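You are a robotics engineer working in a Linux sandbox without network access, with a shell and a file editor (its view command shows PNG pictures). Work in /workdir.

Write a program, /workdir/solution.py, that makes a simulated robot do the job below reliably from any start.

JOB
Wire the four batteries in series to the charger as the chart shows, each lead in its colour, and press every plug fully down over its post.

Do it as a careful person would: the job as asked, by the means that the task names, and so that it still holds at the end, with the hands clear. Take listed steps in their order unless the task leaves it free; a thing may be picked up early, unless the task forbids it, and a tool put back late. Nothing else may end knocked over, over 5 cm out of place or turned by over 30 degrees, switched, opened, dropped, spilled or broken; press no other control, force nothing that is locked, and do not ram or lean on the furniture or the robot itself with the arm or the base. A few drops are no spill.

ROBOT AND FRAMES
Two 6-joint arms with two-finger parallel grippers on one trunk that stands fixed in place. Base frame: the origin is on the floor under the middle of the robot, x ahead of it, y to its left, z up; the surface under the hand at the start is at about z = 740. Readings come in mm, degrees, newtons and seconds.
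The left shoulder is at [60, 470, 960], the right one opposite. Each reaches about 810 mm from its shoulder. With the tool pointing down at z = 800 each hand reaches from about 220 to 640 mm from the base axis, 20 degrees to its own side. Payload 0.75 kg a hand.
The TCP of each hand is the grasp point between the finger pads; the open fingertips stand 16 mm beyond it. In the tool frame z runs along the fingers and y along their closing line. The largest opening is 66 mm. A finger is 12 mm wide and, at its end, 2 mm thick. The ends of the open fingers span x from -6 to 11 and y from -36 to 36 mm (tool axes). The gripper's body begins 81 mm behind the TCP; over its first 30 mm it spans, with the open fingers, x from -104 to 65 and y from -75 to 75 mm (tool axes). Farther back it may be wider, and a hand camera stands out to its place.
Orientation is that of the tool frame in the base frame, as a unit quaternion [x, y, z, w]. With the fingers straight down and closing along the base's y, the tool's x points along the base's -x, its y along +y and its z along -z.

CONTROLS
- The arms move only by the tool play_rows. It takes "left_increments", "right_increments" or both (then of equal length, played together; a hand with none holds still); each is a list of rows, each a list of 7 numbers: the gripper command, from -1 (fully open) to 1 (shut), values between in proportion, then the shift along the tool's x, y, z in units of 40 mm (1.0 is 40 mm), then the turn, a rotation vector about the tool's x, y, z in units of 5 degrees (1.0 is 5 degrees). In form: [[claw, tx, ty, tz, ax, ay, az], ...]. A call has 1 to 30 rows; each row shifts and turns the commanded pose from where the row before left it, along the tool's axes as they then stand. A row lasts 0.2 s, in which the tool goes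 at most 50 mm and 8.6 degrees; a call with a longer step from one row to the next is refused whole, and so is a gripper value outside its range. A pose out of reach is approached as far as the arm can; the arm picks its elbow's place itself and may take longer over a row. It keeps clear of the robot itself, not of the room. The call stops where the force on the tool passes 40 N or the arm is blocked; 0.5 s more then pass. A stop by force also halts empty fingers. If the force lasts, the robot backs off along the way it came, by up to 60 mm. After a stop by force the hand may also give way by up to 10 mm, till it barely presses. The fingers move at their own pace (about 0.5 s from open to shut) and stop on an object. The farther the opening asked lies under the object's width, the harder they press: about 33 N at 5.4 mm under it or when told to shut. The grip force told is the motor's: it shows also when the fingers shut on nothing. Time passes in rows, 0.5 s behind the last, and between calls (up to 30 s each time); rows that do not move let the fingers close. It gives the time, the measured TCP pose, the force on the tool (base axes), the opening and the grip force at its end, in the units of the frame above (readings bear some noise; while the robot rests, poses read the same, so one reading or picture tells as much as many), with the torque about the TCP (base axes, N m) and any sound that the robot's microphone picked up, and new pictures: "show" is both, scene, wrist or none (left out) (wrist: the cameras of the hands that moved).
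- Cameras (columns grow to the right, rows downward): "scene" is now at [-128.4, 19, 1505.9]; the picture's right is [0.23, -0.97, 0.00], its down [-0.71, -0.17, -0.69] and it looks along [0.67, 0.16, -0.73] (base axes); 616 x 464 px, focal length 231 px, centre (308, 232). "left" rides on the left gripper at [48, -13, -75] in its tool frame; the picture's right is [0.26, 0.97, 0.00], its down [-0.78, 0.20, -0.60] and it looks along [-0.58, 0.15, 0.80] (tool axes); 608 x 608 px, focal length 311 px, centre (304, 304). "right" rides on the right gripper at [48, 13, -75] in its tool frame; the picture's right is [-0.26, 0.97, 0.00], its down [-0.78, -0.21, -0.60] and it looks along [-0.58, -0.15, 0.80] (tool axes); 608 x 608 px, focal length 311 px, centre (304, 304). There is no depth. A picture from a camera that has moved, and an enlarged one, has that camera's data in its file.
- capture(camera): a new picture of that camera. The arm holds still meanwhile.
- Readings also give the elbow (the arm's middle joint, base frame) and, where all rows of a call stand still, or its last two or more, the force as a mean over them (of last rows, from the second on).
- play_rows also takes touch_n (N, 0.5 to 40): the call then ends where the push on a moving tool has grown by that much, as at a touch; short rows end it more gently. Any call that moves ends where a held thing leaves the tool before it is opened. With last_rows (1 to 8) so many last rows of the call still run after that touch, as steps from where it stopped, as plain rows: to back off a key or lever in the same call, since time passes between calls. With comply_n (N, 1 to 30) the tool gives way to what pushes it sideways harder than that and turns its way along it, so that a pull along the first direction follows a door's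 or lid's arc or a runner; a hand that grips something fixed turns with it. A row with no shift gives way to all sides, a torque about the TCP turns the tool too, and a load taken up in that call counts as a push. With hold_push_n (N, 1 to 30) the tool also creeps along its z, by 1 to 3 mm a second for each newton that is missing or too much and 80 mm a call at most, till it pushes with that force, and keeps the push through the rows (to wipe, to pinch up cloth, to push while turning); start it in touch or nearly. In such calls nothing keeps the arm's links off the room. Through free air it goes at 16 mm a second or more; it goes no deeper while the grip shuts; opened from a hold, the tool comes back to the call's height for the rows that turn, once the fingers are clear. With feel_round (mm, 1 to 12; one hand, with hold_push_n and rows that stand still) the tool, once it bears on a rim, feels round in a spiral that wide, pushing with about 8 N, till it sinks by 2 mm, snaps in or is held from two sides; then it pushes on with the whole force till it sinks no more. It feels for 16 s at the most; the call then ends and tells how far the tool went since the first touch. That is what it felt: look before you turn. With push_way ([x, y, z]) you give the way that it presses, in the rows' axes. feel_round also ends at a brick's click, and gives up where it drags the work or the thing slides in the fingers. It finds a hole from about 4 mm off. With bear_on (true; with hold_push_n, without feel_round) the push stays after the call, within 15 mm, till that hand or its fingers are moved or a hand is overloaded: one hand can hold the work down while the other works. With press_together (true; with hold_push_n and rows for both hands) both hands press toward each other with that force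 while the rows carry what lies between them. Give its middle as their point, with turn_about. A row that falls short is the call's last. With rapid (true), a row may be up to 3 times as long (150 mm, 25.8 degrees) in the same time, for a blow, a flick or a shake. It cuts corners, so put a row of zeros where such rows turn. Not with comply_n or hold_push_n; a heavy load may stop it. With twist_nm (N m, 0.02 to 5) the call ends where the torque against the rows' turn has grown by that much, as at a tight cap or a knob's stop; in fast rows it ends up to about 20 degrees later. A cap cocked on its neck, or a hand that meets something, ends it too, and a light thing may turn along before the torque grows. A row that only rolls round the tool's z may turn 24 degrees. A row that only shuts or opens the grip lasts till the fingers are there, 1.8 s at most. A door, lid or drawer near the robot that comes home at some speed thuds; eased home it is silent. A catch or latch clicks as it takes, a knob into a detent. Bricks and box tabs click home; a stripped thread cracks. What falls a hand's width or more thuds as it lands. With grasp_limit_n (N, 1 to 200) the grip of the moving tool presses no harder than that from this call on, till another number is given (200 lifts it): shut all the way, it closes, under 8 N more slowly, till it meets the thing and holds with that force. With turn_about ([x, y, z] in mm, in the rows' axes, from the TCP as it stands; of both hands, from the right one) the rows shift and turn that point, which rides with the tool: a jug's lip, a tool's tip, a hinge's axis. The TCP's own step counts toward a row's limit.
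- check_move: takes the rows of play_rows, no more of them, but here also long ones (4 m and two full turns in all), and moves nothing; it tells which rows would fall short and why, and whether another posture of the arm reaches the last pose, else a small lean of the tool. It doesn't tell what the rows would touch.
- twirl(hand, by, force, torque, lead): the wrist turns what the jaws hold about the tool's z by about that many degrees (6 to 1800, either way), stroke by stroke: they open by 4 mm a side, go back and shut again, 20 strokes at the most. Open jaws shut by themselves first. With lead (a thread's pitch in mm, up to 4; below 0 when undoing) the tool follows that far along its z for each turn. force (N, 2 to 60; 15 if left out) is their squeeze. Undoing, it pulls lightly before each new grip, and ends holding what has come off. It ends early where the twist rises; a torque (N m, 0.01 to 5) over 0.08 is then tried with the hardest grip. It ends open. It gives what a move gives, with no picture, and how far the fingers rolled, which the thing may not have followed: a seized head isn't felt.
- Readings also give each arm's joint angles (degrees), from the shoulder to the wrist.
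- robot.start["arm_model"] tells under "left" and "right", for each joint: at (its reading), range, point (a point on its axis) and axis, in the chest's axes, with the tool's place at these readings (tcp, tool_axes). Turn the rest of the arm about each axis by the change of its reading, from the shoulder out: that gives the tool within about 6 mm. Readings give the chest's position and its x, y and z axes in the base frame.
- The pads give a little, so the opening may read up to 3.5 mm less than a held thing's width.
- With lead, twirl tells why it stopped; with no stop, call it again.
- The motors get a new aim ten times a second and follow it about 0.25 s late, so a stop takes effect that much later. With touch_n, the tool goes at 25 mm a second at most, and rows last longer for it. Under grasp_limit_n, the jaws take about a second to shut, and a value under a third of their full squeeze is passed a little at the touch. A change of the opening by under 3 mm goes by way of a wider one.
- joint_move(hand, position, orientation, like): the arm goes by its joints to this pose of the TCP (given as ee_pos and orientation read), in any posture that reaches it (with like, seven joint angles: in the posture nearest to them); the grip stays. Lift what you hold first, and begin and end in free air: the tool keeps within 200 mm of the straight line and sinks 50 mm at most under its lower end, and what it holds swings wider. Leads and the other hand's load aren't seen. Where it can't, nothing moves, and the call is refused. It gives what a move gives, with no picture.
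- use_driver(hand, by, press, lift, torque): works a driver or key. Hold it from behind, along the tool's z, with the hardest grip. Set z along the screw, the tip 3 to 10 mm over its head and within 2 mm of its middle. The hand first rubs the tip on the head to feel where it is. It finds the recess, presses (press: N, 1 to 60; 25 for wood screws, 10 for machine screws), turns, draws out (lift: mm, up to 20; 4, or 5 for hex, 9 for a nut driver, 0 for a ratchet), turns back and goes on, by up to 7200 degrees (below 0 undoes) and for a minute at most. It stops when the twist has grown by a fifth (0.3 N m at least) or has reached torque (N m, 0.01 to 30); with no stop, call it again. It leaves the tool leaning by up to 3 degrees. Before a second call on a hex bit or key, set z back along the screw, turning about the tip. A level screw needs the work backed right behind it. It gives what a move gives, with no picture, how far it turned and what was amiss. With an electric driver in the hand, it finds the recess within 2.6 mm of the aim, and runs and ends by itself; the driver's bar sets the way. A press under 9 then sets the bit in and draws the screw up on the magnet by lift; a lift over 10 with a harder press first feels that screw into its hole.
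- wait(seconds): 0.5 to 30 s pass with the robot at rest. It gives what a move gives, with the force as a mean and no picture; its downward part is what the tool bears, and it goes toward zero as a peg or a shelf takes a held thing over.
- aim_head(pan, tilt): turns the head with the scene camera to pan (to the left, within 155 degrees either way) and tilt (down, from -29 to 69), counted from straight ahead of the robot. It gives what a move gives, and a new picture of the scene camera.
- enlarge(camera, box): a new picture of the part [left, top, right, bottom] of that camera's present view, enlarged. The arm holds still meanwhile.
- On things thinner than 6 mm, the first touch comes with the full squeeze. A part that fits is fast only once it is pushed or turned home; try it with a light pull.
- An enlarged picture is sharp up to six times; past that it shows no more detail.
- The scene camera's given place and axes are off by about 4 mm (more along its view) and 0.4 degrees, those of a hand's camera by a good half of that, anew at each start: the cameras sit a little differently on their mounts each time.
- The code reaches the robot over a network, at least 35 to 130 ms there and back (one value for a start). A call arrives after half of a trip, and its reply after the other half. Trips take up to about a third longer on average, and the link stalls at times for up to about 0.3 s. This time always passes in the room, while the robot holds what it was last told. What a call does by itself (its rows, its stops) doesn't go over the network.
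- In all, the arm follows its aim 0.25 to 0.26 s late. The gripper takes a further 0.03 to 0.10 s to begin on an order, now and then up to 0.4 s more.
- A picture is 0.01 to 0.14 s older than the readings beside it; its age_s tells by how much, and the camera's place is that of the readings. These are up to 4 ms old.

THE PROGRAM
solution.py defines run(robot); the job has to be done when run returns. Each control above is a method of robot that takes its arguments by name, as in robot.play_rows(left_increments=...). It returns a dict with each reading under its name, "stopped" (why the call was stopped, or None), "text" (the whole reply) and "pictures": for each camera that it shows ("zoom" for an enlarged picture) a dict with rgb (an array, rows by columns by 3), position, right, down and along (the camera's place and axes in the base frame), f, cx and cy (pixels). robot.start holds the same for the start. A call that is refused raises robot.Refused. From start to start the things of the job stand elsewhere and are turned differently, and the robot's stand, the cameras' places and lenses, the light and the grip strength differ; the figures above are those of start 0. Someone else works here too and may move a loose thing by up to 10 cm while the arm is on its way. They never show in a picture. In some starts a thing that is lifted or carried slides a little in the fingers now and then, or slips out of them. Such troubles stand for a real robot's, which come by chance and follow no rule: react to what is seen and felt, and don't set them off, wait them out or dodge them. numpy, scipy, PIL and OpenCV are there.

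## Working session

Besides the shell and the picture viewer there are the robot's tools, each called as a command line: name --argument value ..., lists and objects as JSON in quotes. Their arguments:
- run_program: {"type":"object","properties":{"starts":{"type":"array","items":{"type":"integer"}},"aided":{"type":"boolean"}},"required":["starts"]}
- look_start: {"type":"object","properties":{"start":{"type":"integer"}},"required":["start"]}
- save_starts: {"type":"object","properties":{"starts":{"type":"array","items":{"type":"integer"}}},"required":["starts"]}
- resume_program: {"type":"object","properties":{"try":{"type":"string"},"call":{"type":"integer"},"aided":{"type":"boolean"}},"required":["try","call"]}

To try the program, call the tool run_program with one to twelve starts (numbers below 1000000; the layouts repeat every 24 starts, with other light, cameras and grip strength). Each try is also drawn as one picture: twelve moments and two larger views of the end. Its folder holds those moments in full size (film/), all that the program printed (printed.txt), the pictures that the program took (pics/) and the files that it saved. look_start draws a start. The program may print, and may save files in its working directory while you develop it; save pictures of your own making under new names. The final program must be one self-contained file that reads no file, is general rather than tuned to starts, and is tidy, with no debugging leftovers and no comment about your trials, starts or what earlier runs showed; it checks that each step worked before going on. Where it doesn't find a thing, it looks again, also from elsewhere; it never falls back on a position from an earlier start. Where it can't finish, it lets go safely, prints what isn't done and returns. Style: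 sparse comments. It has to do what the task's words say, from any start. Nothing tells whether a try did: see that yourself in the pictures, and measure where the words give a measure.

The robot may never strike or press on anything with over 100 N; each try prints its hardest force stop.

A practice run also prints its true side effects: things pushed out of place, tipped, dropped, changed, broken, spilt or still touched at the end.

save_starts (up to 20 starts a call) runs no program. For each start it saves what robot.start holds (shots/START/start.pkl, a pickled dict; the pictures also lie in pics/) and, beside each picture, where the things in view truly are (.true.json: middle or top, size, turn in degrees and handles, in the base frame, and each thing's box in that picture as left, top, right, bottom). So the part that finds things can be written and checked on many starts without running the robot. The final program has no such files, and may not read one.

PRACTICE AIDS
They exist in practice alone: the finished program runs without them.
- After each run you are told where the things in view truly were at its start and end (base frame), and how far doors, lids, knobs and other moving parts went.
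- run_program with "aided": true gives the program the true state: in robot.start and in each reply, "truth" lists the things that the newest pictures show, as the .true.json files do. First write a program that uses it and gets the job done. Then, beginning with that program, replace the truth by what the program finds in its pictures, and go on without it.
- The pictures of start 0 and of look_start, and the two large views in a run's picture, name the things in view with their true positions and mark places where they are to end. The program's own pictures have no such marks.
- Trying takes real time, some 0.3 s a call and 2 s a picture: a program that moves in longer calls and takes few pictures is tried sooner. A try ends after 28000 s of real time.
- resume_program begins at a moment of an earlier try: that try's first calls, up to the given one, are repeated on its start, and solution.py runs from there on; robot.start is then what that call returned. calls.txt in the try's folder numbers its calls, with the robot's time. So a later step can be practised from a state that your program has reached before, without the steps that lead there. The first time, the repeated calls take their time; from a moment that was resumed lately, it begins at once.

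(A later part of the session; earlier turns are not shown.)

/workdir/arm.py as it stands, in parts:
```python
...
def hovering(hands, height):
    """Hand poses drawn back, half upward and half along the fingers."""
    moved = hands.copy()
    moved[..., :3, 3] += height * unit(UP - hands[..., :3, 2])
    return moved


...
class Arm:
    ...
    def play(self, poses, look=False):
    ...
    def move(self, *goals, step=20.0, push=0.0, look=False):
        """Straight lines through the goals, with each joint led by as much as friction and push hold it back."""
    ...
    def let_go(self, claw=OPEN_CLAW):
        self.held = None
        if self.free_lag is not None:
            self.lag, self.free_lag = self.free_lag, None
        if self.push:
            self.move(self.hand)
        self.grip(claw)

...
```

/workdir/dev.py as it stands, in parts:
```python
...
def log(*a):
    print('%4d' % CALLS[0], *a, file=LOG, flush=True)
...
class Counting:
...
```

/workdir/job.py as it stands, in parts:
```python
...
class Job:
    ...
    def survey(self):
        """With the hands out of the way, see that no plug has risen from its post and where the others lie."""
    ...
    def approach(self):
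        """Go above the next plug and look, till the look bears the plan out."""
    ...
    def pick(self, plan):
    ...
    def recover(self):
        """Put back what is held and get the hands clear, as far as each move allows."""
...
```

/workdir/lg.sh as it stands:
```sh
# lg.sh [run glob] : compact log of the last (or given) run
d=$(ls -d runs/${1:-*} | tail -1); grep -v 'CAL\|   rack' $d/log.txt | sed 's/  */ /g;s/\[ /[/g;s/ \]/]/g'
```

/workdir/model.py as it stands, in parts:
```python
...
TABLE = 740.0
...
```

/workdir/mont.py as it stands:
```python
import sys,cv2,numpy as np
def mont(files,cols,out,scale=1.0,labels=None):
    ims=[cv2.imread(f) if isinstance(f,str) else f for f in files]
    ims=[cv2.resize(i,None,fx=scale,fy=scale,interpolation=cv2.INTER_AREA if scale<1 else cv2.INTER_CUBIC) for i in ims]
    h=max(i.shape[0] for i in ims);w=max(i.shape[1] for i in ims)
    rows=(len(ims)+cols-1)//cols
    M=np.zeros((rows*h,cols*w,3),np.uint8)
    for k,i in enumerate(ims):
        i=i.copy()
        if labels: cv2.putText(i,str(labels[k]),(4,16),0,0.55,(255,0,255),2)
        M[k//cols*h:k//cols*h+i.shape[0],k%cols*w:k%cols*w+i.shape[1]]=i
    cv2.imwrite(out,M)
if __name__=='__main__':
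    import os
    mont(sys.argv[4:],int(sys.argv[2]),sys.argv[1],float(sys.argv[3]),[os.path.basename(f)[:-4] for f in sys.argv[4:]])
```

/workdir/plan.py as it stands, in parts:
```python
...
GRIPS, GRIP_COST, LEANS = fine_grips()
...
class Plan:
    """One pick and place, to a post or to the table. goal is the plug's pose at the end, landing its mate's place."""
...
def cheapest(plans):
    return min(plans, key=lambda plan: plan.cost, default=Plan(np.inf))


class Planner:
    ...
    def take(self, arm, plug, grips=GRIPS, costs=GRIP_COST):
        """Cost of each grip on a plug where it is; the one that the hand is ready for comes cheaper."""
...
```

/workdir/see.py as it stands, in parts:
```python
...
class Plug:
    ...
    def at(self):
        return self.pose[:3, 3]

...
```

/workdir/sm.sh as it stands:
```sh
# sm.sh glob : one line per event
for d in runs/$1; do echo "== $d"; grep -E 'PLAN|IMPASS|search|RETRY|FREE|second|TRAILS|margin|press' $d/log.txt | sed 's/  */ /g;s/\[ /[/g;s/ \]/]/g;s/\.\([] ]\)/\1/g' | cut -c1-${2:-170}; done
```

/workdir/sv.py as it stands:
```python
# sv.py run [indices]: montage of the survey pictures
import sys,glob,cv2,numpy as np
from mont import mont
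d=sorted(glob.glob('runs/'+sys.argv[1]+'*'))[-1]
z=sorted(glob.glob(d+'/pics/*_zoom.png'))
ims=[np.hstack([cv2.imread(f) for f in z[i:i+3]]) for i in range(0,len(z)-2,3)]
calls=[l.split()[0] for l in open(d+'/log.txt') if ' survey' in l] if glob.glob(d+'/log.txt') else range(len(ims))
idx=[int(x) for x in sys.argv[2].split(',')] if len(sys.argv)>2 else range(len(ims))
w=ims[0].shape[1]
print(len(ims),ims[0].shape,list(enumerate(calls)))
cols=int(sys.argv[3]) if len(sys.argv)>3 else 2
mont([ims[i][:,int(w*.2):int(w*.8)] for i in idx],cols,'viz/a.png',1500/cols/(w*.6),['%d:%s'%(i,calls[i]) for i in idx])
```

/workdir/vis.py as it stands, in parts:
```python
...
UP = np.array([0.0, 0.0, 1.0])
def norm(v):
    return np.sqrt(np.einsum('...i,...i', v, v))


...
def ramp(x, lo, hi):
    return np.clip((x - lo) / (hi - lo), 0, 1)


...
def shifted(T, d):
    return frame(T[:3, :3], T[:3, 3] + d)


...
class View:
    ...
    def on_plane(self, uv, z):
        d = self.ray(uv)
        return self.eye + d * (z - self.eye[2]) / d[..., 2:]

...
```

View /workdir/viz/a.png

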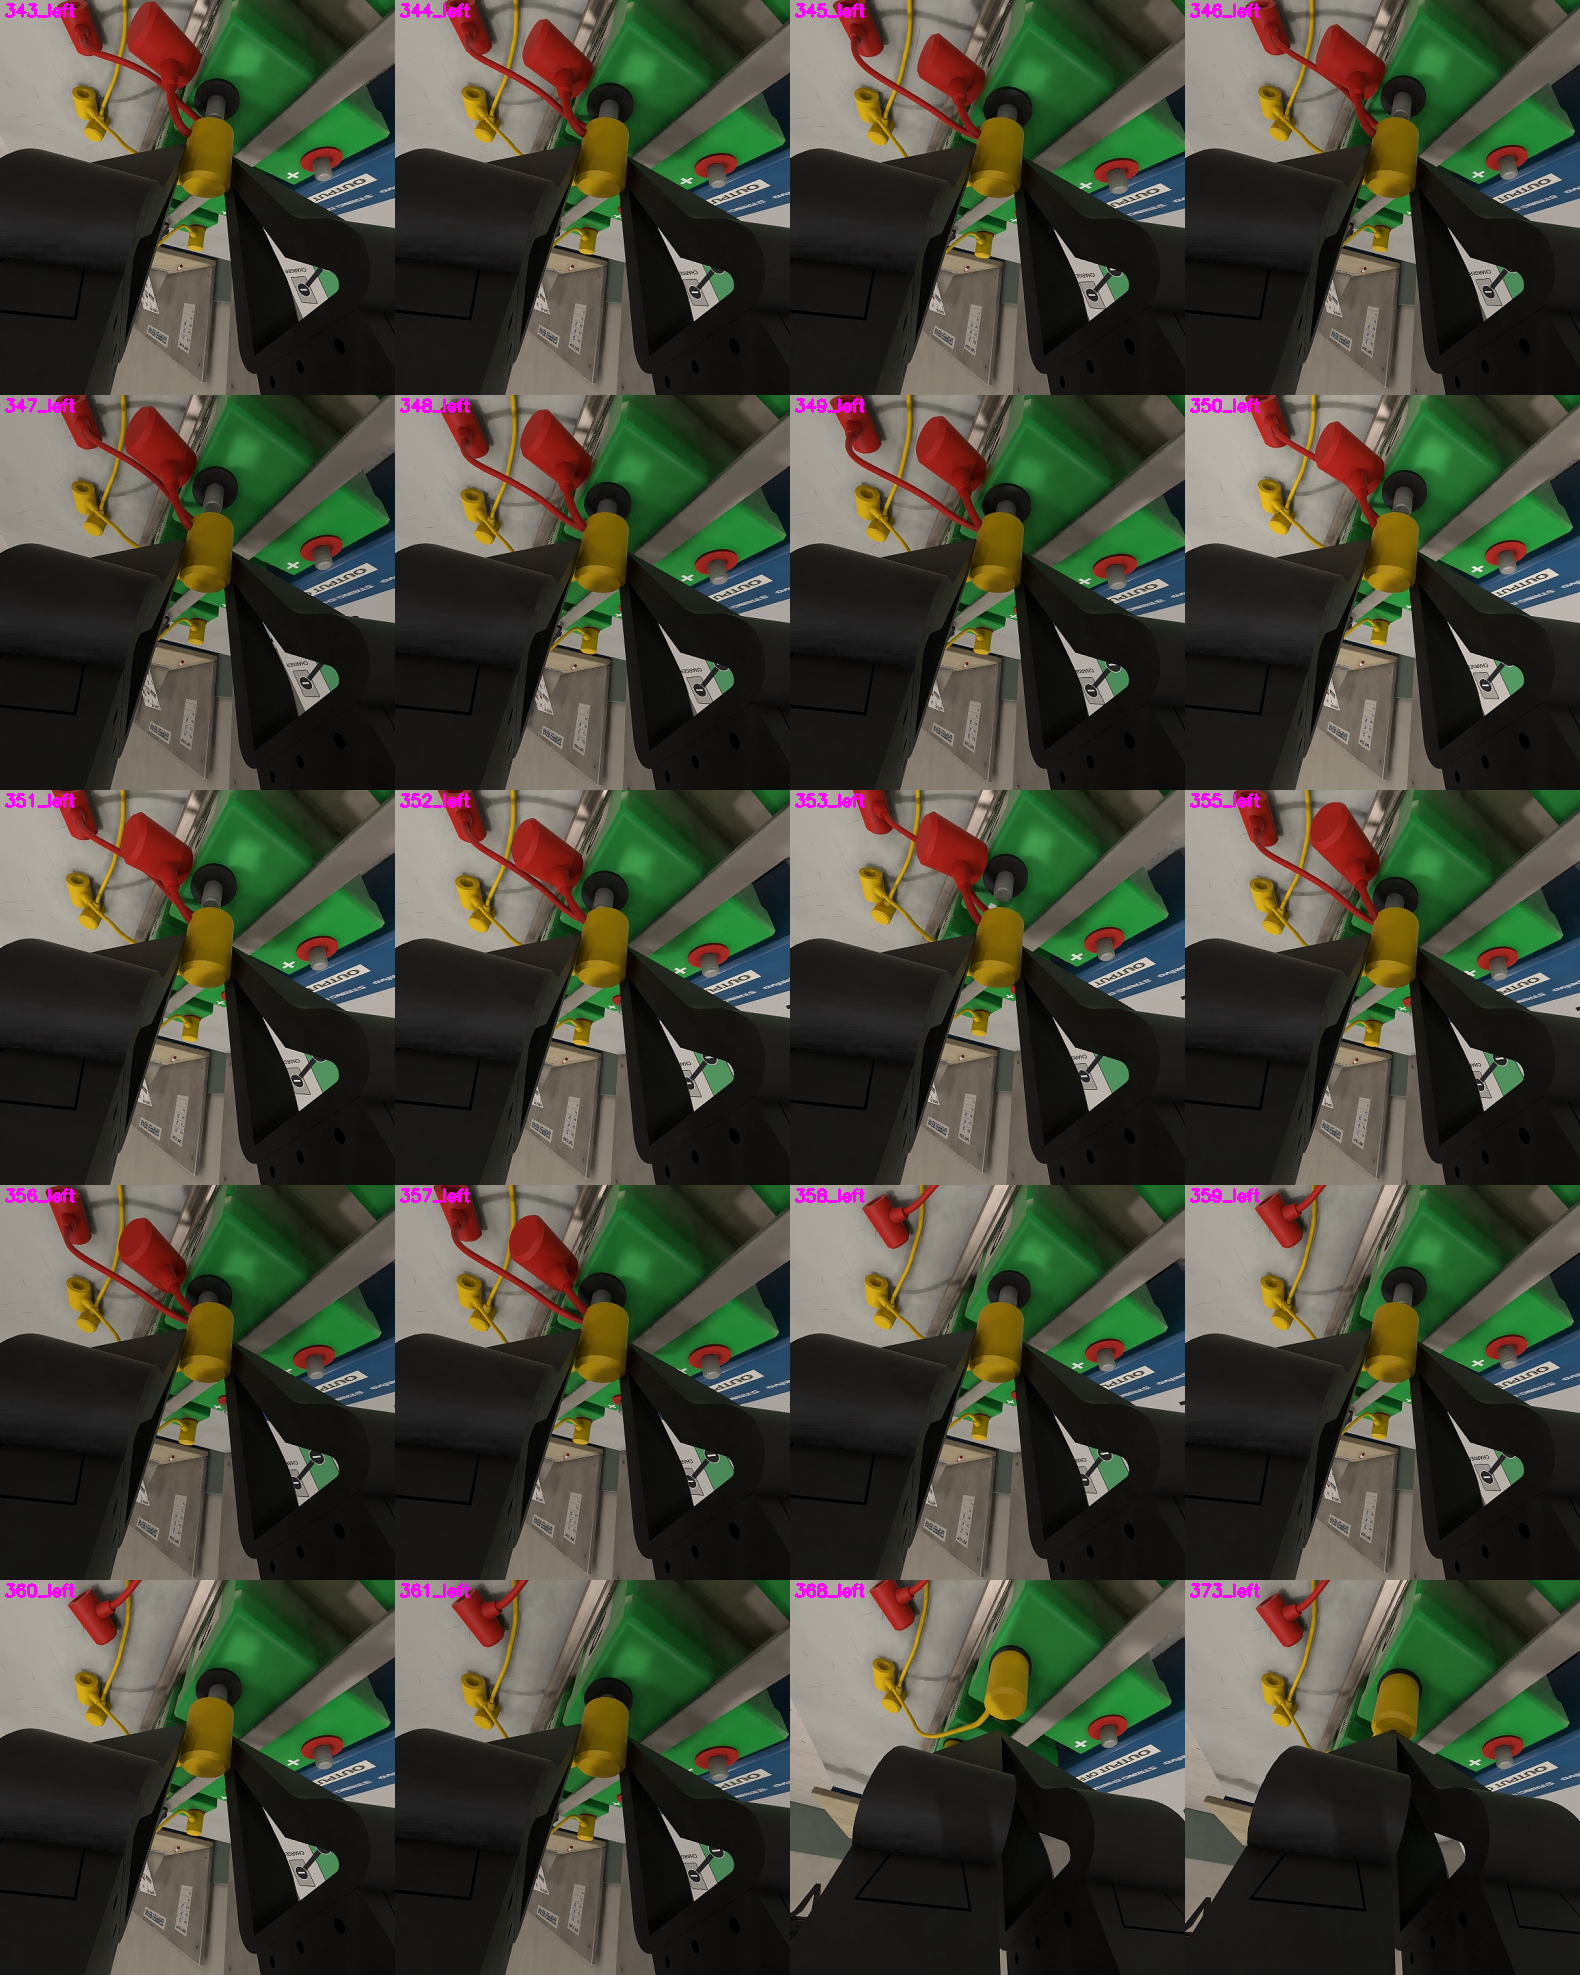

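```bash
cd /workdir && for d in runs/*; do s=${d##*start}; l=$((s%24)); case $l in 0|3|5|17|19|23) echo -n "$d($l) ";; esac; done; echo; sh sm.sh 034_start53 150 | grep -v press | head -30;  python3 sv.py 036_start89 0,6,7,8,9,10 2
```

```text
runs/004_start0(0) runs/005_start0(0) runs/007_start0(0) runs/008_start0(0) runs/009_start0(0) runs/010_start0(0) runs/011_start0(0) runs/012_start19(19) runs/012_start23(23) runs/012_start3(3) runs/013_start29(5) runs/013_start43(19) runs/013_start47(23) runs/017_start29(5) runs/019_start29(5) runs/019_start43(19) runs/020_start29(5) runs/021_start29(5) runs/034_start53(5) runs/035_start65(17) runs/036_start89(17) runs/037_start89(17) runs/038_start101(5) runs/038_start113(17) 
== runs/034_start53
 6 PLAN right black p[316.7 -153.1 755.1] tilt 1 boot -86/0 -> charger - boot 120 lay 165 cost 4.8 grip az -0 tilt 30 [58 56 74 -18 76 155]
 39 RETRY the right arm stopped: stopped in row 5 (right hand): the force on the tool passed its limit at 43 N (the readings are from after the stop);
 47 FREE charger - D 161 az 158 p[401 -179.4 751] tilt 90 boot 39/41 top rel -29 share 0.73 link 0.87
 47 PLAN right black p[550.3 -241 850] tilt 0 boot 124/0 -> charger - boot 124 cost 0.8 grip az -30 tilt 30 [14 51 62 32 64 -91]
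 57 TRAILS [-3.2 -0.7 -13.1] [1.5 1.2 -4.7]
 62 FREE charger - D 161 az 158 p[401.1 -179.5 751] tilt 90 boot 39/41 top rel -28 share 0.70 link 0.88
 62 PLAN right black p[401.1 -179.5 751] tilt 90 boot 39/41 -> 4 - boot -60 cost 3.9 grip az 130 tilt 50 [58 58 76 -42 67 -44]
 92 PLAN right yellow p[379.8 -65 755.1] tilt 1 boot -106/-0 -> 3 - boot -90 lay -135 cost 5.3 grip az 150 tilt 20 [52 49 84 -8 26 17]
 123 FREE 3 - D 164 az -128 p[408 -183.5 751] tilt 90 boot -18/18 top rel 20 share 0.66 link 0.97
 123 PLAN right yellow p[408 -183.5 751] tilt 90 boot -18/18 -> 4 + boot -160 cost 4.9 grip az -110 tilt 50 [24 44 110 94 30 48]
 162 PLAN left yellow p[375.2 143.3 755.2] tilt 1 boot -74/0 -> 2 - boot -90 lay -135 cost 7.0 grip az -10 tilt 35 [-35 43 105 -78 25 117]
 195 FREE 2 - D 171 az -126 p[407.8 -97.7 751] tilt 90 boot -3/63 top rel 33 share 0.61 link 0.97
 195 PLAN right yellow p[407.8 -97.7 751] tilt 90 boot -3/63 -> 3 + boot 170 cost 3.6 grip az -150 tilt 50 [34 50 95 79 30 59]
 224 PLAN left yellow p[331.4 267.3 755.1] tilt 0 boot -74/0 -> 1 - boot -180 lay -135 cost 5.6 grip az 170 tilt 30 [-46 47 93 18 65 -156]
 257 FREE 1 - D 148 az -145 p[385.7 52.4 751] tilt 90 boot 87/17 top rel -37 share 0.69 link 0.96
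 257 PLAN left yellow p[385.7 52.4 751] tilt 90 boot 87/17 -> 2 + boot -170 cost 4.2 grip az 110 tilt 50 [-65 54 85 64 37 61]
 292 PLAN left red p[466.3 415.7 755.5] tilt 3 boot -103/-2 -> charger + boot -130 lay -175 cost 5.7 grip az 10 tilt 25 [4 45 95 -35 46 120]
 324 FREE charger + D 157 az -165 p[397.4 189.1 751] tilt 90 boot -21/9 top rel 55 share 0.72 link 0.91
 324 PLAN left red p[397.4 189.1 751] tilt 90 boot -21/9 -> 1 + boot 120 cost 7.1 grip az -100 tilt 50 [-55 64 64 30 79 41]
 333 RETRY the rack is not in sight
 342 FREE charger + D 159 az -165 p[396.6 186.7 751] tilt 90 boot -26/56 top rel 49 share 0.77 link 0.96
 342 PLAN left red p[396.6 186.7 751] tilt 90 boot -26/56 -> 1 + boot 170 cost 6.2 grip az -150 tilt 50 [-54 63 66 31 78 46]
 350 RETRY the rack is not in sight
 359 FREE charger + D 147 az -161 p[410.2 182.3 751] tilt 90 boot 126/88 top rel 20 share 0.72 link 0.96
 359 PLAN left red p[410.2 182.3 751] tilt 90 boot 126/88 -> 1 + boot 120 cost 2.3 grip az 180 tilt 50 [-56 54 85 48 56 48]
16 (464, 1848, 3) [(0, '6'), (1, '40'), (2, '53'), (3, '82'), (4, '118'), (5, '152'), (6, '168'), (7, '201'), (8, '239'), (9, '274'), (10, '308'), (11, '311'), (12, '314'), (13, '317'), (14, '320'), (15, '323')]
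```

View /workdir/viz/a.png

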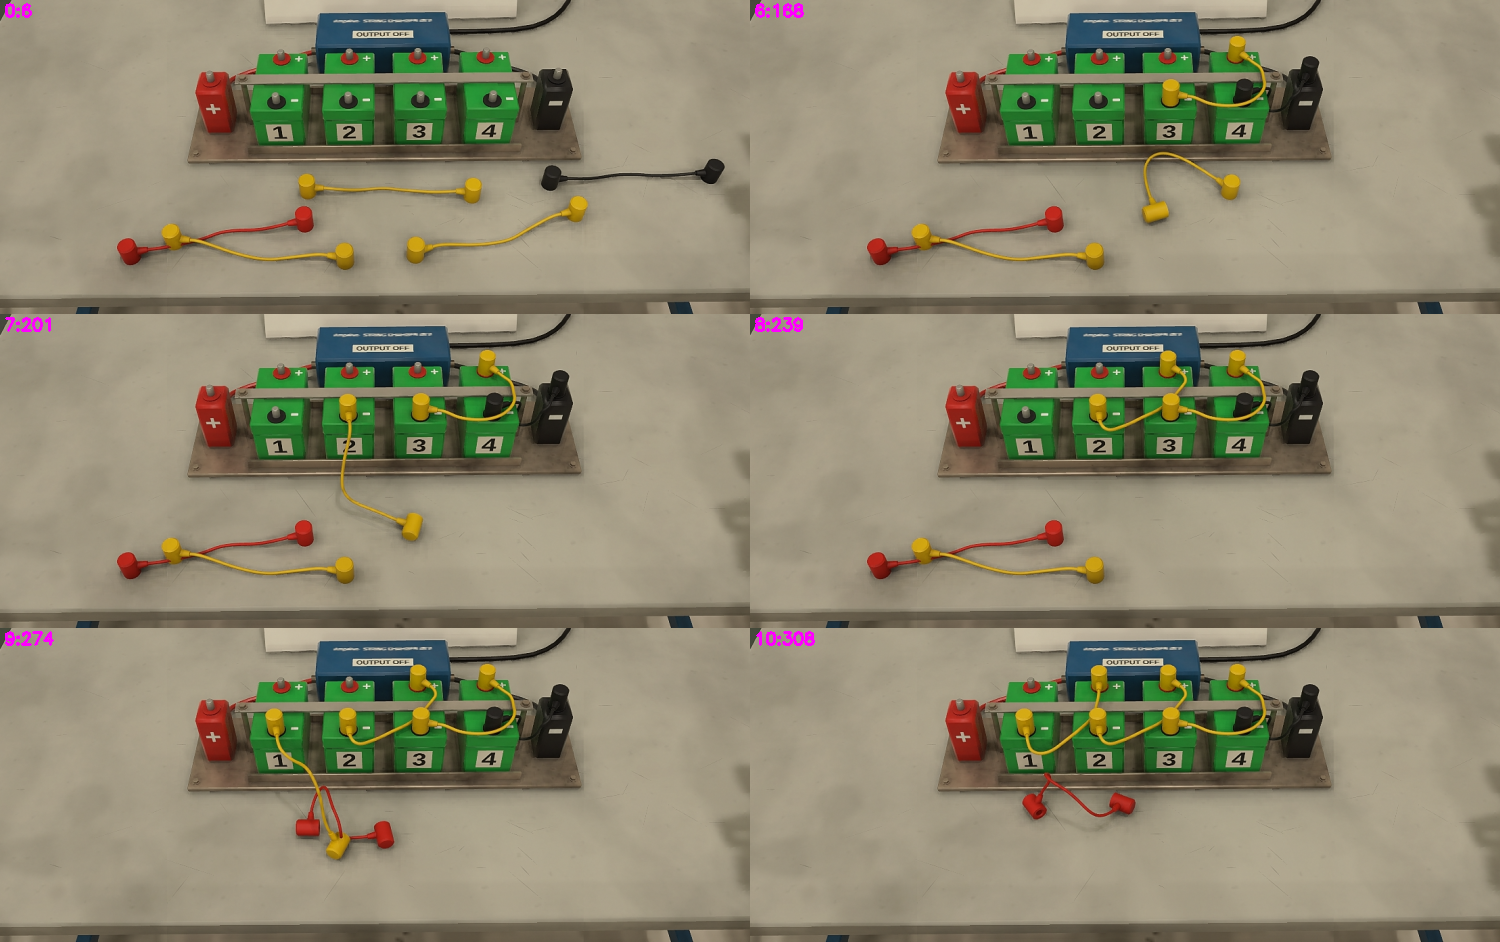

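```bash
cd /workdir && cp solution.py ok_038.py && cat > expF.py <<'E'

def run(robot):
    robot = Counting(robot)
    job = Job(robot)
    job.survey()
    def dist(a):
        out=[1e3]
        for b in job.plugs:
            if b is a or b is a.mate or not b.mate: continue
            t=np.linspace(0,1,len(b.way))
            z=TABLE+2.5+9.5*ramp(np.minimum(t,1-t),0.3,0.05)
            C=job.bench.on_plane(b.way,z[:,None]); C=np.vstack([np.linspace(p,q,5) for p,q in zip(C,C[1:])])
            out.append(norm((C-a.at)[:,:2]).min())
        return min(out)
    log([(p.colour,p.at.round(),round(dist(p),1)) for p in job.plugs])
    plug=min(job.plugs,key=dist)
    def choose():
        return cheapest(Plan(c.min(),arm,plug,GRIPS[c.argmin()],plug.pose) for arm in job.arms for c in [job.planner.take(arm,plug)])
    job.choose=choose
    plan=job.approach(); arm=plan.arm
    ims=[]
    def snap(t):
        arm.play([arm.command],look=True)
        im=np.asarray(arm.reply['pictures'][arm.side]['rgb'])[:400,100:500,2::-1].copy(); cv2.putText(im,t,(4,20),0,0.7,(255,0,255),2); ims.append(im)
        cv2.imwrite('strip.png',np.hstack(ims))
    def shake(d,n):
        D=arm.command[:3,:3].T@np.array(d,float)/40
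        rows=[[1.0,*map(float,D*s),0,0,0] for s in (1,-1)]*n
        arm.reply=robot.play_rows(**{arm.side+'_increments':rows},rapid=True)
        log('shake',arm.reply['stopped'],arm.force)
        if arm.reply['stopped']: arm.command=arm.reading
    try:
        job.pick(plan); snap('grip')
        home=arm.hand
        arm.move(shifted(home,UP*35),step=8); snap('35')
        arm.move(shifted(home,UP*90),step=8); snap('90')
        robot.wait(seconds=15); snap('15s')
        shake((0,0,30),6); snap('shake30')
        shake((0,0,70),6); snap('shake70')
        arm.move(shifted(home,UP*8),step=8); arm.move(home,step=4); arm.let_go(); snap('down')
        arm.move(hovering(arm.hand,40),step=10)
    except Retry as e:
        log('RETRY',e); job.recover()
    job.survey()
E
cat vis.py dev.py model.py see.py kin.py arm.py plan.py job.py expF.py > solution.py
```

```text
(no output)
```

run_program --starts '[137,125,120,123,139,143]'

```text
start 137: the program ran to its end; ended at 73 s after 30 calls; force stops 0; side effects: none; picture: runs/039_start137/film.png
truly, at the start (base frame, mm): red lead middle [362.0, 203.0, 746.0]; red plug middle [335.0, 305.0, 755.0], turned -78.0 degrees; red plug middle [380.0, 99.0, 755.0], turned 102.0 degrees; yellow lead middle [336.0, 151.0, 746.0]; yellow plug middle [355.0, 255.0, 755.0], turned -98.0 degrees; yellow plug middle [326.0, 46.0, 755.0], turned 82.0 degrees; yellow lead middle [433.0, -16.0, 746.0]; yellow plug middle [433.0, 89.0, 755.0], turned -92.0 degrees; yellow plug middle [425.0, -121.0, 755.0], turned 88.0 degrees; yellow lead middle [358.0, -154.0, 746.0]; yellow plug middle [334.0, -51.0, 755.0], turned -74.0 degrees; yellow plug middle [392.0, -254.0, 755.0], turned 106.0 degrees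; black lead middle [454.0, -343.0, 746.0]; black plug middle [445.0, -238.0, 755.0], turned -88.0 degrees; black plug middle [453.0, -449.0, 755.0], turned 92.0 degrees
truly, at the end (base frame, mm): red lead middle [372.0, 205.0, 745.0]; red plug middle [326.0, 292.0, 756.0], turned -40.0 degrees; red plug middle [379.0, 102.0, 755.0], turned 97.0 degrees; yellow lead middle [336.0, 162.0, 787.0]; yellow plug middle [360.0, 261.0, 765.0], turned -99.0 degrees; yellow plug middle [328.0, 84.0, 756.0], turned 159.0 degrees; yellow lead middle [433.0, -16.0, 746.0]; yellow plug middle [433.0, 89.0, 755.0], turned -92.0 degrees; yellow plug middle [425.0, -121.0, 755.0], turned 88.0 degrees; yellow lead middle [358.0, -154.0, 746.0]; yellow plug middle [334.0, -51.0, 755.0], turned -74.0 degrees; yellow plug middle [392.0, -254.0, 755.0], turned 106.0 degrees; black lead middle [454.0, -343.0, 746.0]; black plug middle [445.0, -238.0, 755.0], turned -88.0 degrees; black plug middle [453.0, -449.0, 755.0], turned 92.0 degrees

start 125: the program ran to its end; ended at 76 s after 32 calls; force stops 0; side effects: string black lead a on the floor; string black lead b on the floor; picture: runs/039_start125/film.png
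truly, at the start (base frame, mm): red lead middle [447.0, 306.0, 746.0]; red plug middle [472.0, 408.0, 755.0], turned -107.0 degrees; red plug middle [411.0, 206.0, 755.0], turned 73.0 degrees; yellow lead middle [358.0, 156.0, 746.0]; yellow plug middle [339.0, 259.0, 755.0], turned -77.0 degrees; yellow plug middle [386.0, 54.0, 755.0], turned 103.0 degrees; yellow lead middle [409.0, 33.0, 746.0]; yellow plug middle [382.0, 135.0, 755.0], turned -78.0 degrees; yellow plug middle [428.0, -71.0, 755.0], turned 103.0 degrees; yellow lead middle [358.0, -176.0, 746.0]; yellow plug middle [384.0, -73.0, 755.0], turned -102.0 degrees; yellow plug middle [342.0, -280.0, 755.0], turned 79.0 degrees; black lead middle [331.0, -266.0, 745.0]; black plug middle [322.0, -161.0, 755.0], turned -89.0 degrees; black plug middle [330.0, -371.0, 755.0], turned 93.0 degrees
truly, at the end (base frame, mm): red lead middle [447.0, 306.0, 746.0]; red plug middle [472.0, 408.0, 755.0], turned -107.0 degrees; red plug middle [411.0, 206.0, 755.0], turned 73.0 degrees; yellow lead middle [358.0, 156.0, 746.0]; yellow plug middle [339.0, 259.0, 755.0], turned -77.0 degrees; yellow plug middle [386.0, 54.0, 755.0], turned 103.0 degrees; yellow lead middle [409.0, 33.0, 746.0]; yellow plug middle [382.0, 135.0, 755.0], turned -78.0 degrees; yellow plug middle [428.0, -71.0, 755.0], turned 103.0 degrees; yellow lead middle [403.0, -209.0, 783.0]; yellow plug middle [394.0, -123.0, 753.0], turned -43.0 degrees; yellow plug middle [361.0, -293.0, 753.0], turned 39.0 degrees

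start 120: the program ran to its end; ended at 71 s after 30 calls; force stops 0; side effects: none; picture: runs/039_start120/film.png
truly, at the start (base frame, mm): red lead middle [422.0, 259.0, 746.0]; red plug middle [407.0, 364.0, 755.0], turned -85.0 degrees; red plug middle [426.0, 154.0, 755.0], turned 95.0 degrees; yellow lead middle [364.0, 142.0, 746.0]; yellow plug middle [381.0, 246.0, 755.0], turned -97.0 degrees; yellow plug middle [354.0, 37.0, 755.0], turned 82.0 degrees; yellow lead middle [409.0, -6.0, 746.0]; yellow plug middle [405.0, 99.0, 755.0], turned -90.0 degrees; yellow plug middle [405.0, -112.0, 755.0], turned 88.0 degrees; yellow lead middle [362.0, -153.0, 746.0]; yellow plug middle [402.0, -55.0, 755.0], turned -110.0 degrees; yellow plug middle [333.0, -254.0, 755.0], turned 70.0 degrees; black lead middle [372.0, -203.0, 746.0]; black plug middle [327.0, -107.0, 755.0], turned -67.0 degrees; black plug middle [408.0, -302.0, 755.0], turned 113.0 degrees
truly, at the end (base frame, mm): red lead middle [422.0, 259.0, 746.0]; red plug middle [407.0, 364.0, 755.0], turned -85.0 degrees; red plug middle [426.0, 154.0, 755.0], turned 95.0 degrees; yellow lead middle [364.0, 142.0, 746.0]; yellow plug middle [381.0, 246.0, 755.0], turned -97.0 degrees; yellow plug middle [354.0, 37.0, 755.0], turned 82.0 degrees; yellow lead middle [398.0, -6.0, 747.0]; yellow plug middle [401.0, 98.0, 755.0], turned -100.0 degrees; yellow plug middle [433.0, -100.0, 751.0], turned 121.0 degrees; yellow lead middle [364.0, -142.0, 781.0]; yellow plug middle [406.0, -48.0, 759.0], turned -109.0 degrees; yellow plug middle [335.0, -217.0, 756.0], turned 127.0 degrees; black lead middle [336.0, -221.0, 759.0]; black plug middle [320.0, -119.0, 758.0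], turned -101.0 degrees; black plug middle [395.0, -304.0, 755.0], turned 150.0 degrees

start 123: the program ran to its end; ended at 71 s after 30 calls; force stops 0; side effects: none; picture: runs/039_start123/film.png
truly, at the start (base frame, mm): red lead middle [477.0, 270.0, 746.0]; red plug middle [520.0, 367.0, 755.0], turned -117.0 degrees; red plug middle [426.0, 178.0, 755.0], turned 63.0 degrees; yellow lead middle [313.0, 43.0, 746.0]; yellow plug middle [312.0, 149.0, 755.0], turned -87.0 degrees; yellow plug middle [322.0, -62.0, 755.0], turned 93.0 degrees; yellow lead middle [401.0, -15.0, 746.0]; yellow plug middle [378.0, 88.0, 755.0], turned -79.0 degrees; yellow plug middle [414.0, -120.0, 755.0], turned 99.0 degrees; yellow lead middle [389.0, -135.0, 746.0]; yellow plug middle [398.0, -30.0, 755.0], turned -90.0 degrees; yellow plug middle [389.0, -240.0, 755.0], turned 87.0 degrees; black lead middle [404.0, -279.0, 746.0]; black plug middle [409.0, -174.0, 755.0], turned -95.0 degrees; black plug middle [389.0, -384.0, 755.0], turned 85.0 degrees
truly, at the end (base frame, mm): red lead middle [477.0, 270.0, 746.0]; red plug middle [520.0, 367.0, 755.0], turned -117.0 degrees; red plug middle [426.0, 178.0, 755.0], turned 63.0 degrees; yellow lead middle [313.0, 43.0, 746.0]; yellow plug middle [312.0, 149.0, 755.0], turned -87.0 degrees; yellow plug middle [322.0, -62.0, 755.0], turned 93.0 degrees; yellow lead middle [394.0, -27.0, 746.0]; yellow plug middle [381.0, 78.0, 755.0], turned -91.0 degrees; yellow plug middle [417.0, -130.0, 755.0], turned 109.0 degrees; yellow lead middle [369.0, -111.0, 784.0]; yellow plug middle [400.0, -16.0, 761.0], turned -111.0 degrees; yellow plug middle [375.0, -197.0, 755.0], turned 151.0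 degrees; black lead middle [404.0, -279.0, 746.0]; black plug middle [409.0, -174.0, 755.0], turned -95.0 degrees; black plug middle [389.0, -384.0, 755.0], turned 85.0 degrees

start 139: the program ran to its end; ended at 84 s after 32 calls; force stops 0; side effects: none; picture: runs/039_start139/film.png
truly, at the start (base frame, mm): red lead middle [352.0, 197.0, 745.0]; red plug middle [367.0, 301.0, 755.0], turned -101.0 degrees; red plug middle [328.0, 94.0, 755.0], turned 80.0 degrees; yellow lead middle [336.0, 108.0, 745.0]; yellow plug middle [365.0, 209.0, 756.0], turned -103.0 degrees; yellow plug middle [317.0, 4.0, 755.0], turned 78.0 degrees; yellow lead middle [417.0, 6.0, 746.0]; yellow plug middle [405.0, 110.0, 755.0], turned -86.0 degrees; yellow plug middle [420.0, -100.0, 755.0], turned 94.0 degrees; yellow lead middle [425.0, -254.0, 746.0]; yellow plug middle [366.0, -167.0, 755.0], turned -53.0 degrees; yellow plug middle [492.0, -336.0, 755.0], turned 127.0 degrees; black lead middle [444.0, -336.0, 746.0]; black plug middle [426.0, -232.0, 755.0], turned -83.0 degrees; black plug middle [454.0, -441.0, 755.0], turned 98.0 degrees
truly, at the end (base frame, mm): red lead middle [402.0, 157.0, 749.0]; red plug middle [379.0, 242.0, 751.0], turned -26.0 degrees; red plug middle [355.0, 68.0, 752.0], turned 43.0 degrees; yellow lead middle [311.0, 107.0, 749.0]; yellow plug middle [371.0, 185.0, 751.0], turned -138.0 degrees; yellow plug middle [313.0, 8.0, 751.0], turned 101.0 degrees; yellow lead middle [417.0, 6.0, 746.0]; yellow plug middle [405.0, 110.0, 755.0], turned -86.0 degrees; yellow plug middle [420.0, -100.0, 755.0], turned 94.0 degrees; yellow lead middle [425.0, -254.0, 746.0]; yellow plug middle [366.0, -167.0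, 755.0], turned -53.0 degrees; yellow plug middle [492.0, -336.0, 755.0], turned 127.0 degrees; black lead middle [444.0, -336.0, 746.0]; black plug middle [426.0, -232.0, 755.0], turned -83.0 degrees; black plug middle [454.0, -441.0, 755.0], turned 98.0 degrees

start 143: the program ran to its end; ended at 73 s after 30 calls; force stops 0; side effects: none; picture: runs/039_start143/film.png
truly, at the start (base frame, mm): red lead middle [440.0, 292.0, 746.0]; red plug middle [454.0, 397.0, 755.0], turned -100.0 degrees; red plug middle [416.0, 190.0, 755.0], turned 80.0 degrees; yellow lead middle [423.0, 225.0, 746.0]; yellow plug middle [484.0, 311.0, 755.0], turned -123.0 degrees; yellow plug middle [369.0, 134.0, 755.0], turned 57.0 degrees; yellow lead middle [441.0, 25.0, 746.0]; yellow plug middle [445.0, 131.0, 755.0], turned -95.0 degrees; yellow plug middle [428.0, -80.0, 755.0], turned 86.0 degrees; yellow lead middle [428.0, -257.0, 746.0]; yellow plug middle [379.0, -164.0, 755.0], turned -60.0 degrees; yellow plug middle [487.0, -345.0, 755.0], turned 121.0 degrees; black lead middle [373.0, -208.0, 746.0]; black plug middle [385.0, -104.0, 755.0], turned -99.0 degrees; black plug middle [352.0, -312.0, 755.0], turned 81.0 degrees
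truly, at the end (base frame, mm): red lead middle [440.0, 292.0, 746.0]; red plug middle [454.0, 397.0, 755.0], turned -100.0 degrees; red plug middle [416.0, 190.0, 755.0], turned 80.0 degrees; yellow lead middle [423.0, 225.0, 746.0]; yellow plug middle [484.0, 311.0, 755.0], turned -123.0 degrees; yellow plug middle [369.0, 134.0, 755.0], turned 57.0 degrees; yellow lead middle [441.0, 25.0, 746.0]; yellow plug middle [445.0, 131.0, 755.0], turned -95.0 degrees; yellow plug middle [428.0, -80.0, 755.0], turned 86.0 degrees; yellow lead middle [364.0, -262.0, 750.0]; yellow plug middle [349.0, -163.0, 751.0], turned -107.0 degrees; yellow plug middle [437.0, -313.0, 752.0], turned -167.0 degrees; black lead middle [398.0, -222.0, 753.0]; black plug middle [406.0, -123.0, 753.0], turned -70.0 degrees; black plug middle [370.0, -323.0, 751.0], turned 60.0 degrees
```

```bash
cd /workdir; for s in 137 125 120 123 139 143; do grep -E "^ +[0-9]+ (\[|PLAN|shake|RETRY)" runs/039_start$s/log.txt | sed 's/array//g;s/np.float64//g;s/  */ /g' | cut -c1-420; done; python3 mont.py viz/a.png 1 0.65 runs/039_start{137,125,120,123,139,143}/strip.png
```

```text
 6 [('red', ([336., 311., 755.]), (73.8)), ('red', ([382., 97., 755.]), (51.9)), ('yellow', ([327., 43., 755.]), (90.4)), ('yellow', ([ 426., -124., 755.]), (76.5)), ('yellow', ([335., -45., 755.]), (96.5)), ('yellow', ([435., 96., 755.]), (60.0)), ('yellow', ([ 395., -256., 755.]), (52.4)), ('yellow', ([357., 261., 755.]), (10.4)), ('black', ([ 455., -450., 755.]), (224.5)), ('black', ([ 446., -231., 755.]), (56.1))
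 6 PLAN left yellow p[356.6 260.7 755.2] tilt 1 boot -97/0 -> [356.6 260.7 755.2] boot -97 cost 3.0 grip az 120 tilt 30 [ -53. 35. 116. 63. 35. -131.]
 18 shake None [ 0.6 -1.6 2.8]
 20 shake None [ 0.8 -0.9 2.1]
 6 [('red', ([474., 411., 756.]), (212.2)), ('red', ([411., 201., 755.]), (63.3)), ('yellow', ([339., 263., 755.]), (87.1)), ('yellow', ([383., 139., 755.]), (22.6)), ('yellow', ([386., -69., 755.]), (43.3)), ('yellow', ([430., -75., 756.]), (49.5)), ('yellow', ([ 342., -285., 755.]), (7.5)), ('yellow', ([388., 49., 755.]), (18.6)), ('black', ([ 323., -157., 755.]), (33.9)), ('black', ([ 331., -376., 756.]), (112.2))
 6 PLAN right yellow p[ 342.3 -284.8 755.4] tilt 2 boot 76/-1 -> [ 342.3 -284.8 755.4] boot 76 cost 3.0 grip az 40 tilt 30 [ 17. 35. 114. 43. 43. -131.]
 19 shake None [ 1.5 -0.3 2.5]
 21 shake None [ 0.1 -0.2 1.9]
 6 [('red', ([403., 370., 755.]), (141.3)), ('red', ([423., 151., 755.]), (66.5)), ('yellow', ([378., 252., 755.]), (47.6)), ('yellow', ([ 329., -256., 755.]), (56.9)), ('yellow', ([350., 34., 755.]), (54.4)), ('yellow', ([ 402., -114., 755.]), (28.3)), ('yellow', ([402., 106., 755.]), (50.4)), ('yellow', ([401., -48., 755.]), (3.8)), ('black', ([ 323., -101., 755.]), (45.9)), ('black', ([ 408., -304., 755.]), (97.4)
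 6 PLAN left yellow p[400.6 -48.4 755.2] tilt 1 boot -109/0 -> [400.6 -48.4 755.2] boot -109 cost 3.0 grip az 70 tilt 30 [-60. 61. 62. 22. 29. -41.]
 18 shake None [ 2.4 -3.6 2. ]
 20 shake None [ 0.5 -1.8 2.2]
 6 [('red', ([516., 373., 756.]), (315.3)), ('red', ([418., 177., 755.]), (109.9)), ('yellow', ([371., 96., 755.]), (65.8)), ('yellow', ([ 381., -241., 755.]), (17.6)), ('yellow', ([315., -63., 755.]), (72.4)), ('yellow', ([ 408., -121., 755.]), (29.0)), ('yellow', ([306., 157., 755.]), (107.6)), ('yellow', ([392., -22., 755.]), (7.5)), ('black', ([ 382., -384., 755.]), (164.6)), ('black', ([ 402., -166., 755.]), (24
 6 PLAN left yellow p[391.5 -21.6 755.3] tilt 2 boot -87/-0 -> [391.5 -21.6 755.3] boot -87 cost 8.4 grip az 60 tilt 30 [-62. 58. 67. 33. 32. -60.]
 18 shake None [ 1.2 -1. 3.1]
 20 shake None [ 0.7 -0.4 2.8]
 6 [('red', ([370., 305., 755.]), (112.3)), ('red', ([330., 89., 755.]), (1.2)), ('yellow', ([ 423., -105., 755.]), (87.7)), ('yellow', ([319., -1., 755.]), (104.9)), ('yellow', ([ 498., -339., 755.]), (43.4)), ('yellow', ([ 366., -163., 755.]), (97.9)), ('yellow', ([407., 114., 755.]), (67.7)), ('yellow', ([369., 213., 756.]), (7.4)), ('black', ([ 457., -445., 755.]), (126.5)), ('black', ([ 428., -228., 755.]), (21.
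 6 PLAN left red p[330.4 88.9 755.1] tilt 0 boot 79/0 -> [330.4 88.9 755.1] boot 79 cost 3.0 grip az 90 tilt 30 [-48. 65. 53. -17. 87. 149.]
 19 shake None [ 2.7 -4. 0.7]
 21 shake None [-0.4 -0.9 1.9]
 6 [('red', ([455., 406., 755.]), (106.7)), ('red', ([416., 190., 755.]), (18.6)), ('yellow', ([446., 140., 755.]), (64.0)), ('yellow', ([ 489., -343., 756.]), (143.1)), ('yellow', ([428., -79., 755.]), (57.7)), ('yellow', ([367., 135., 755.]), (79.4)), ('yellow', ([486., 319., 755.]), (39.1)), ('yellow', ([ 377., -155., 755.]), (1.1)), ('black', ([ 351., -311., 755.]), (88.6)), ('black', ([387., -94., 755.]), (57.5)
 6 PLAN right yellow p[ 377. -154.9 755.1] tilt 1 boot -60/0 -> [ 377. -154.9 755.1] boot -60 cost 3.0 grip az 40 tilt 30 [ 58. 44. 96. -49. 42. 115.]
 18 shake None [0.7 0.4 2.4]
 20 shake None [0. 1.1 2.6]
```

View /workdir/viz/a.png

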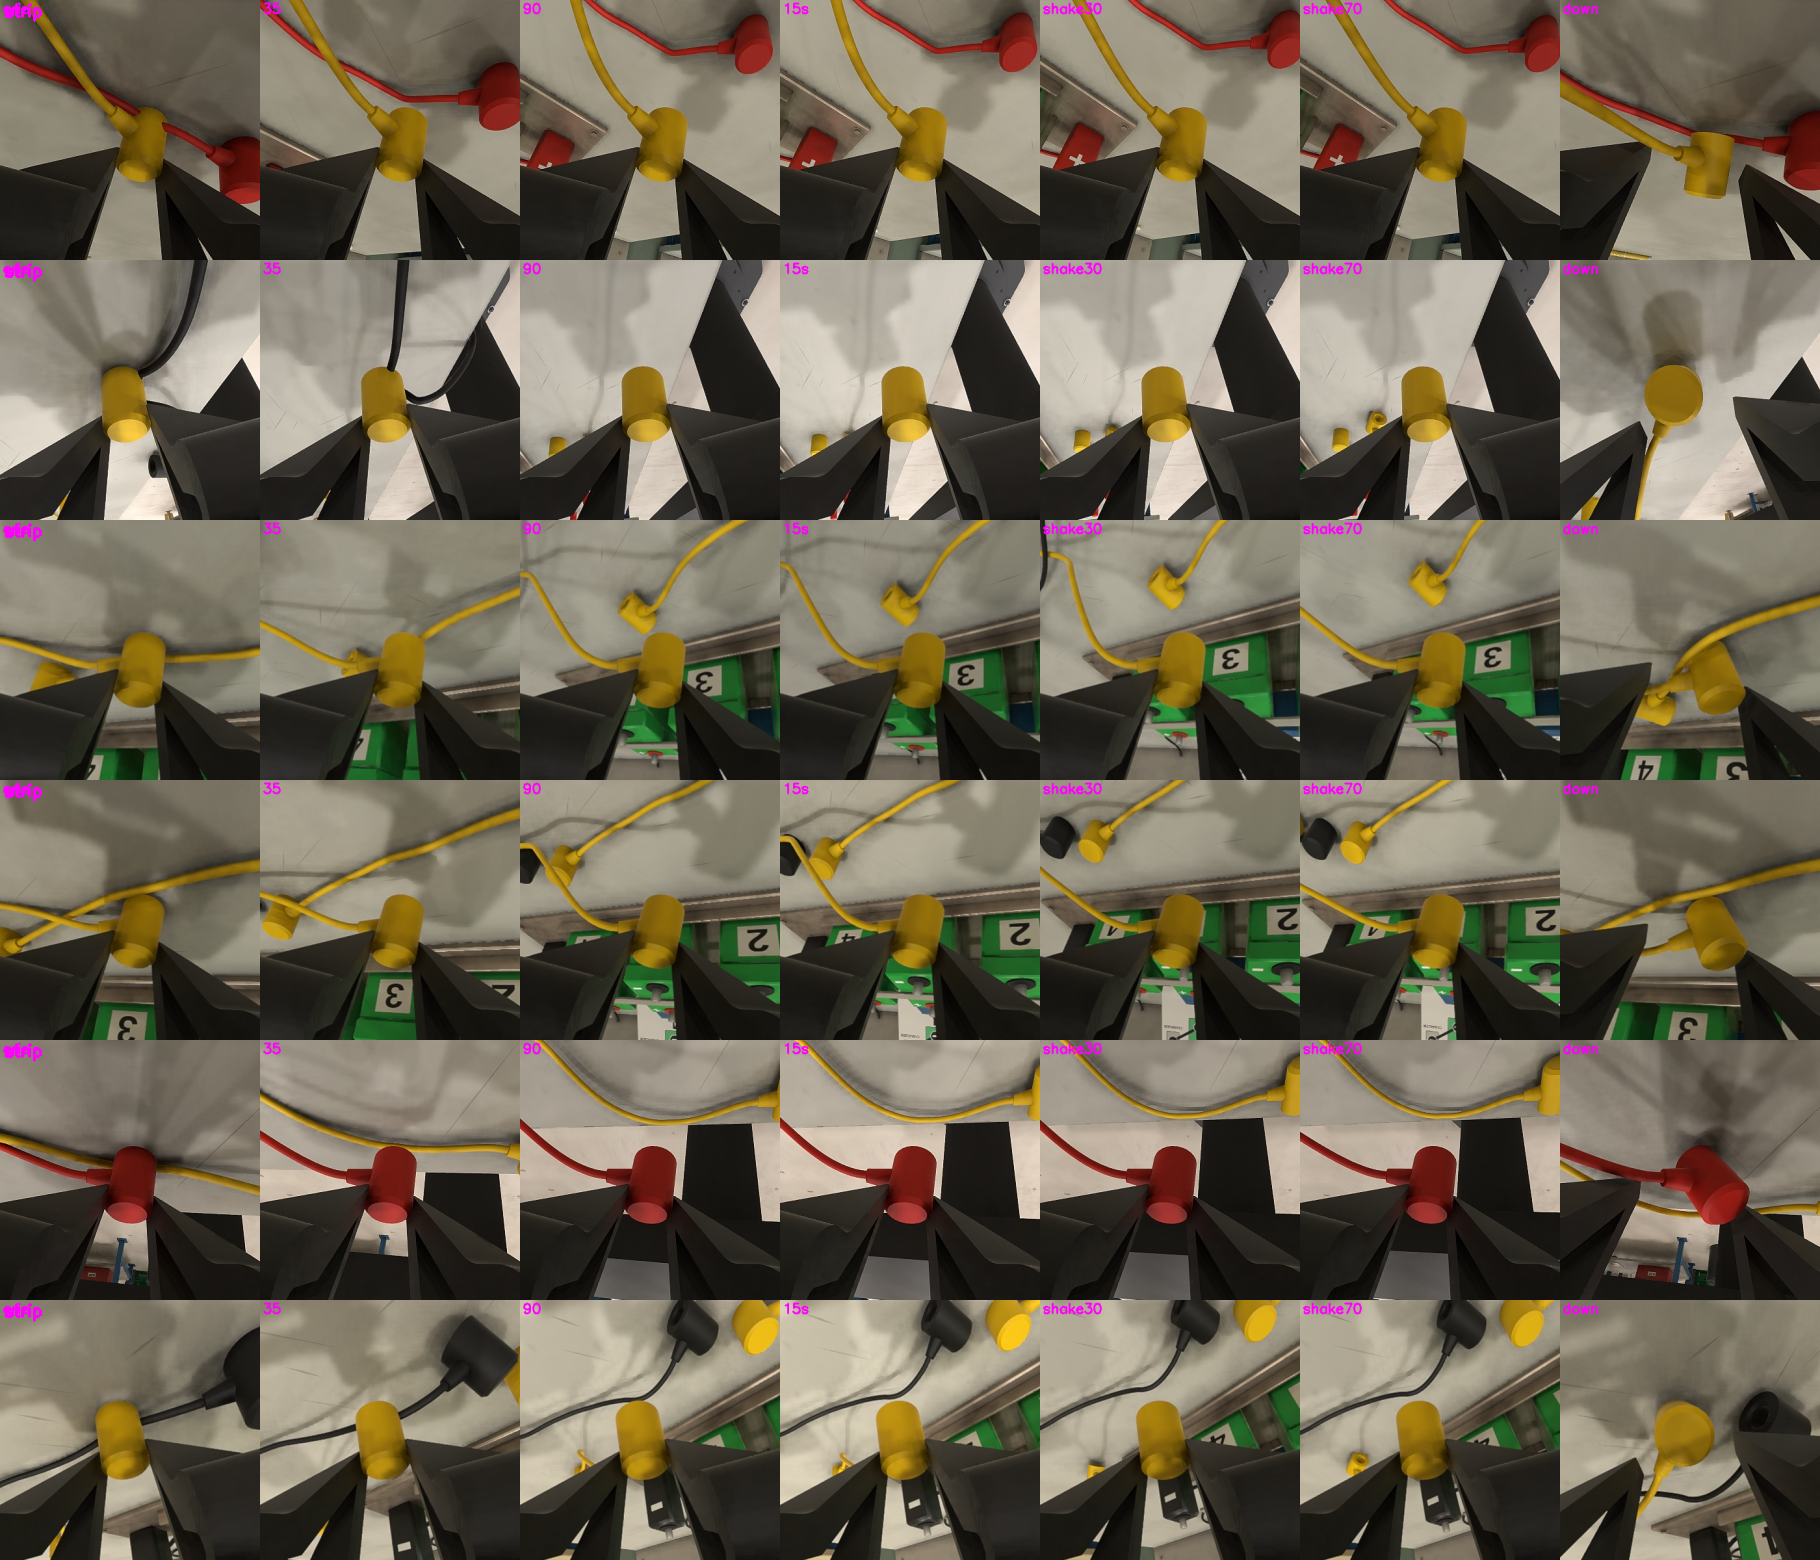

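```bash
cd /workdir && sh lg.sh 039_start125 | cut -c1-160 | tail -14; cat runs/039_start125/calls.txt | cut -c1-150| sed -n 5,20p; python3 mont.py viz/a.png 4 0.75 $(ls runs/039_start125/pics/*_right.png | head -8)
```

```text
 0 tips left [1.6 1.5 1.7] [[241.1 396.]]
 0 tips right [5.1 -1.1 1.1] [[258.9 411.]]
 6 survey r[474 411]0.78/4~0.9 r[411 201]0.78/2~0.9 y[339 263]0.79/2~0.9 y[383 139]0.78/2~0.9 y[386 -69]0.78/2~0.9 y[430 -75]0.77/3~0.9 y[342 -285]0.77/2~0.9 y[
 6 [('red', array([474., 411., 756.]), np.float64(212.2)), ('red', array([411., 201., 755.]), np.float64(63.3)), ('yellow', array([339., 263., 755.]), np.float6
 6 PLAN right yellow p[342.3 -284.8 755.4] tilt 2 boot 76/-1 -> [342.3 -284.8 755.4] boot 76 cost 3.0 grip az 40 tilt 30 [17. 35. 114. 43. 43. -131.]
 8 inspect 0.79 p[346.2 -282.2 752.6] tilt 2 boot 75/-2 off [3.9 2.5 -2.8]
 9 near 28 78/88 p[342.3 -284.8 755.3] tilt 2 boot 75/-2 miss [-9. -0.4 -26.8]
 10 near 0 85/105 p[342.3 -284.8 755.3] tilt 1 boot 74/-1 miss [-1.7 -2.2 0.8]
 11 width 20.2
 19 shake None [1.5 -0.3 2.5]
 21 shake None [0.1 -0.2 1.9]
 32 survey r[474 411]0.78/3~0.9 r[411 201]0.78/2~0.9 y[339 263]0.79/2~0.9 y[430 -75]0.78/3~0.9 y[383 139]0.78/2~0.9 y[388 49]0.72/2~0.9 y[393 -121]0.67/90~0.9 y
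5 9.5 s enlarge
6 9.6 s enlarge
7 20.8 s play_rows
8 23.1 s play_rows
9 25.3 s play_rows
10 26.7 s play_rows
11 28.3 s play_rows
12 29.0 s play_rows
13 30.8 s play_rows
14 31.6 s play_rows
15 33.8 s play_rows
16 34.5 s play_rows
17 50.1 s wait
18 50.9 s play_rows
19 53.9 s play_rows
20 54.6 s play_rows
```

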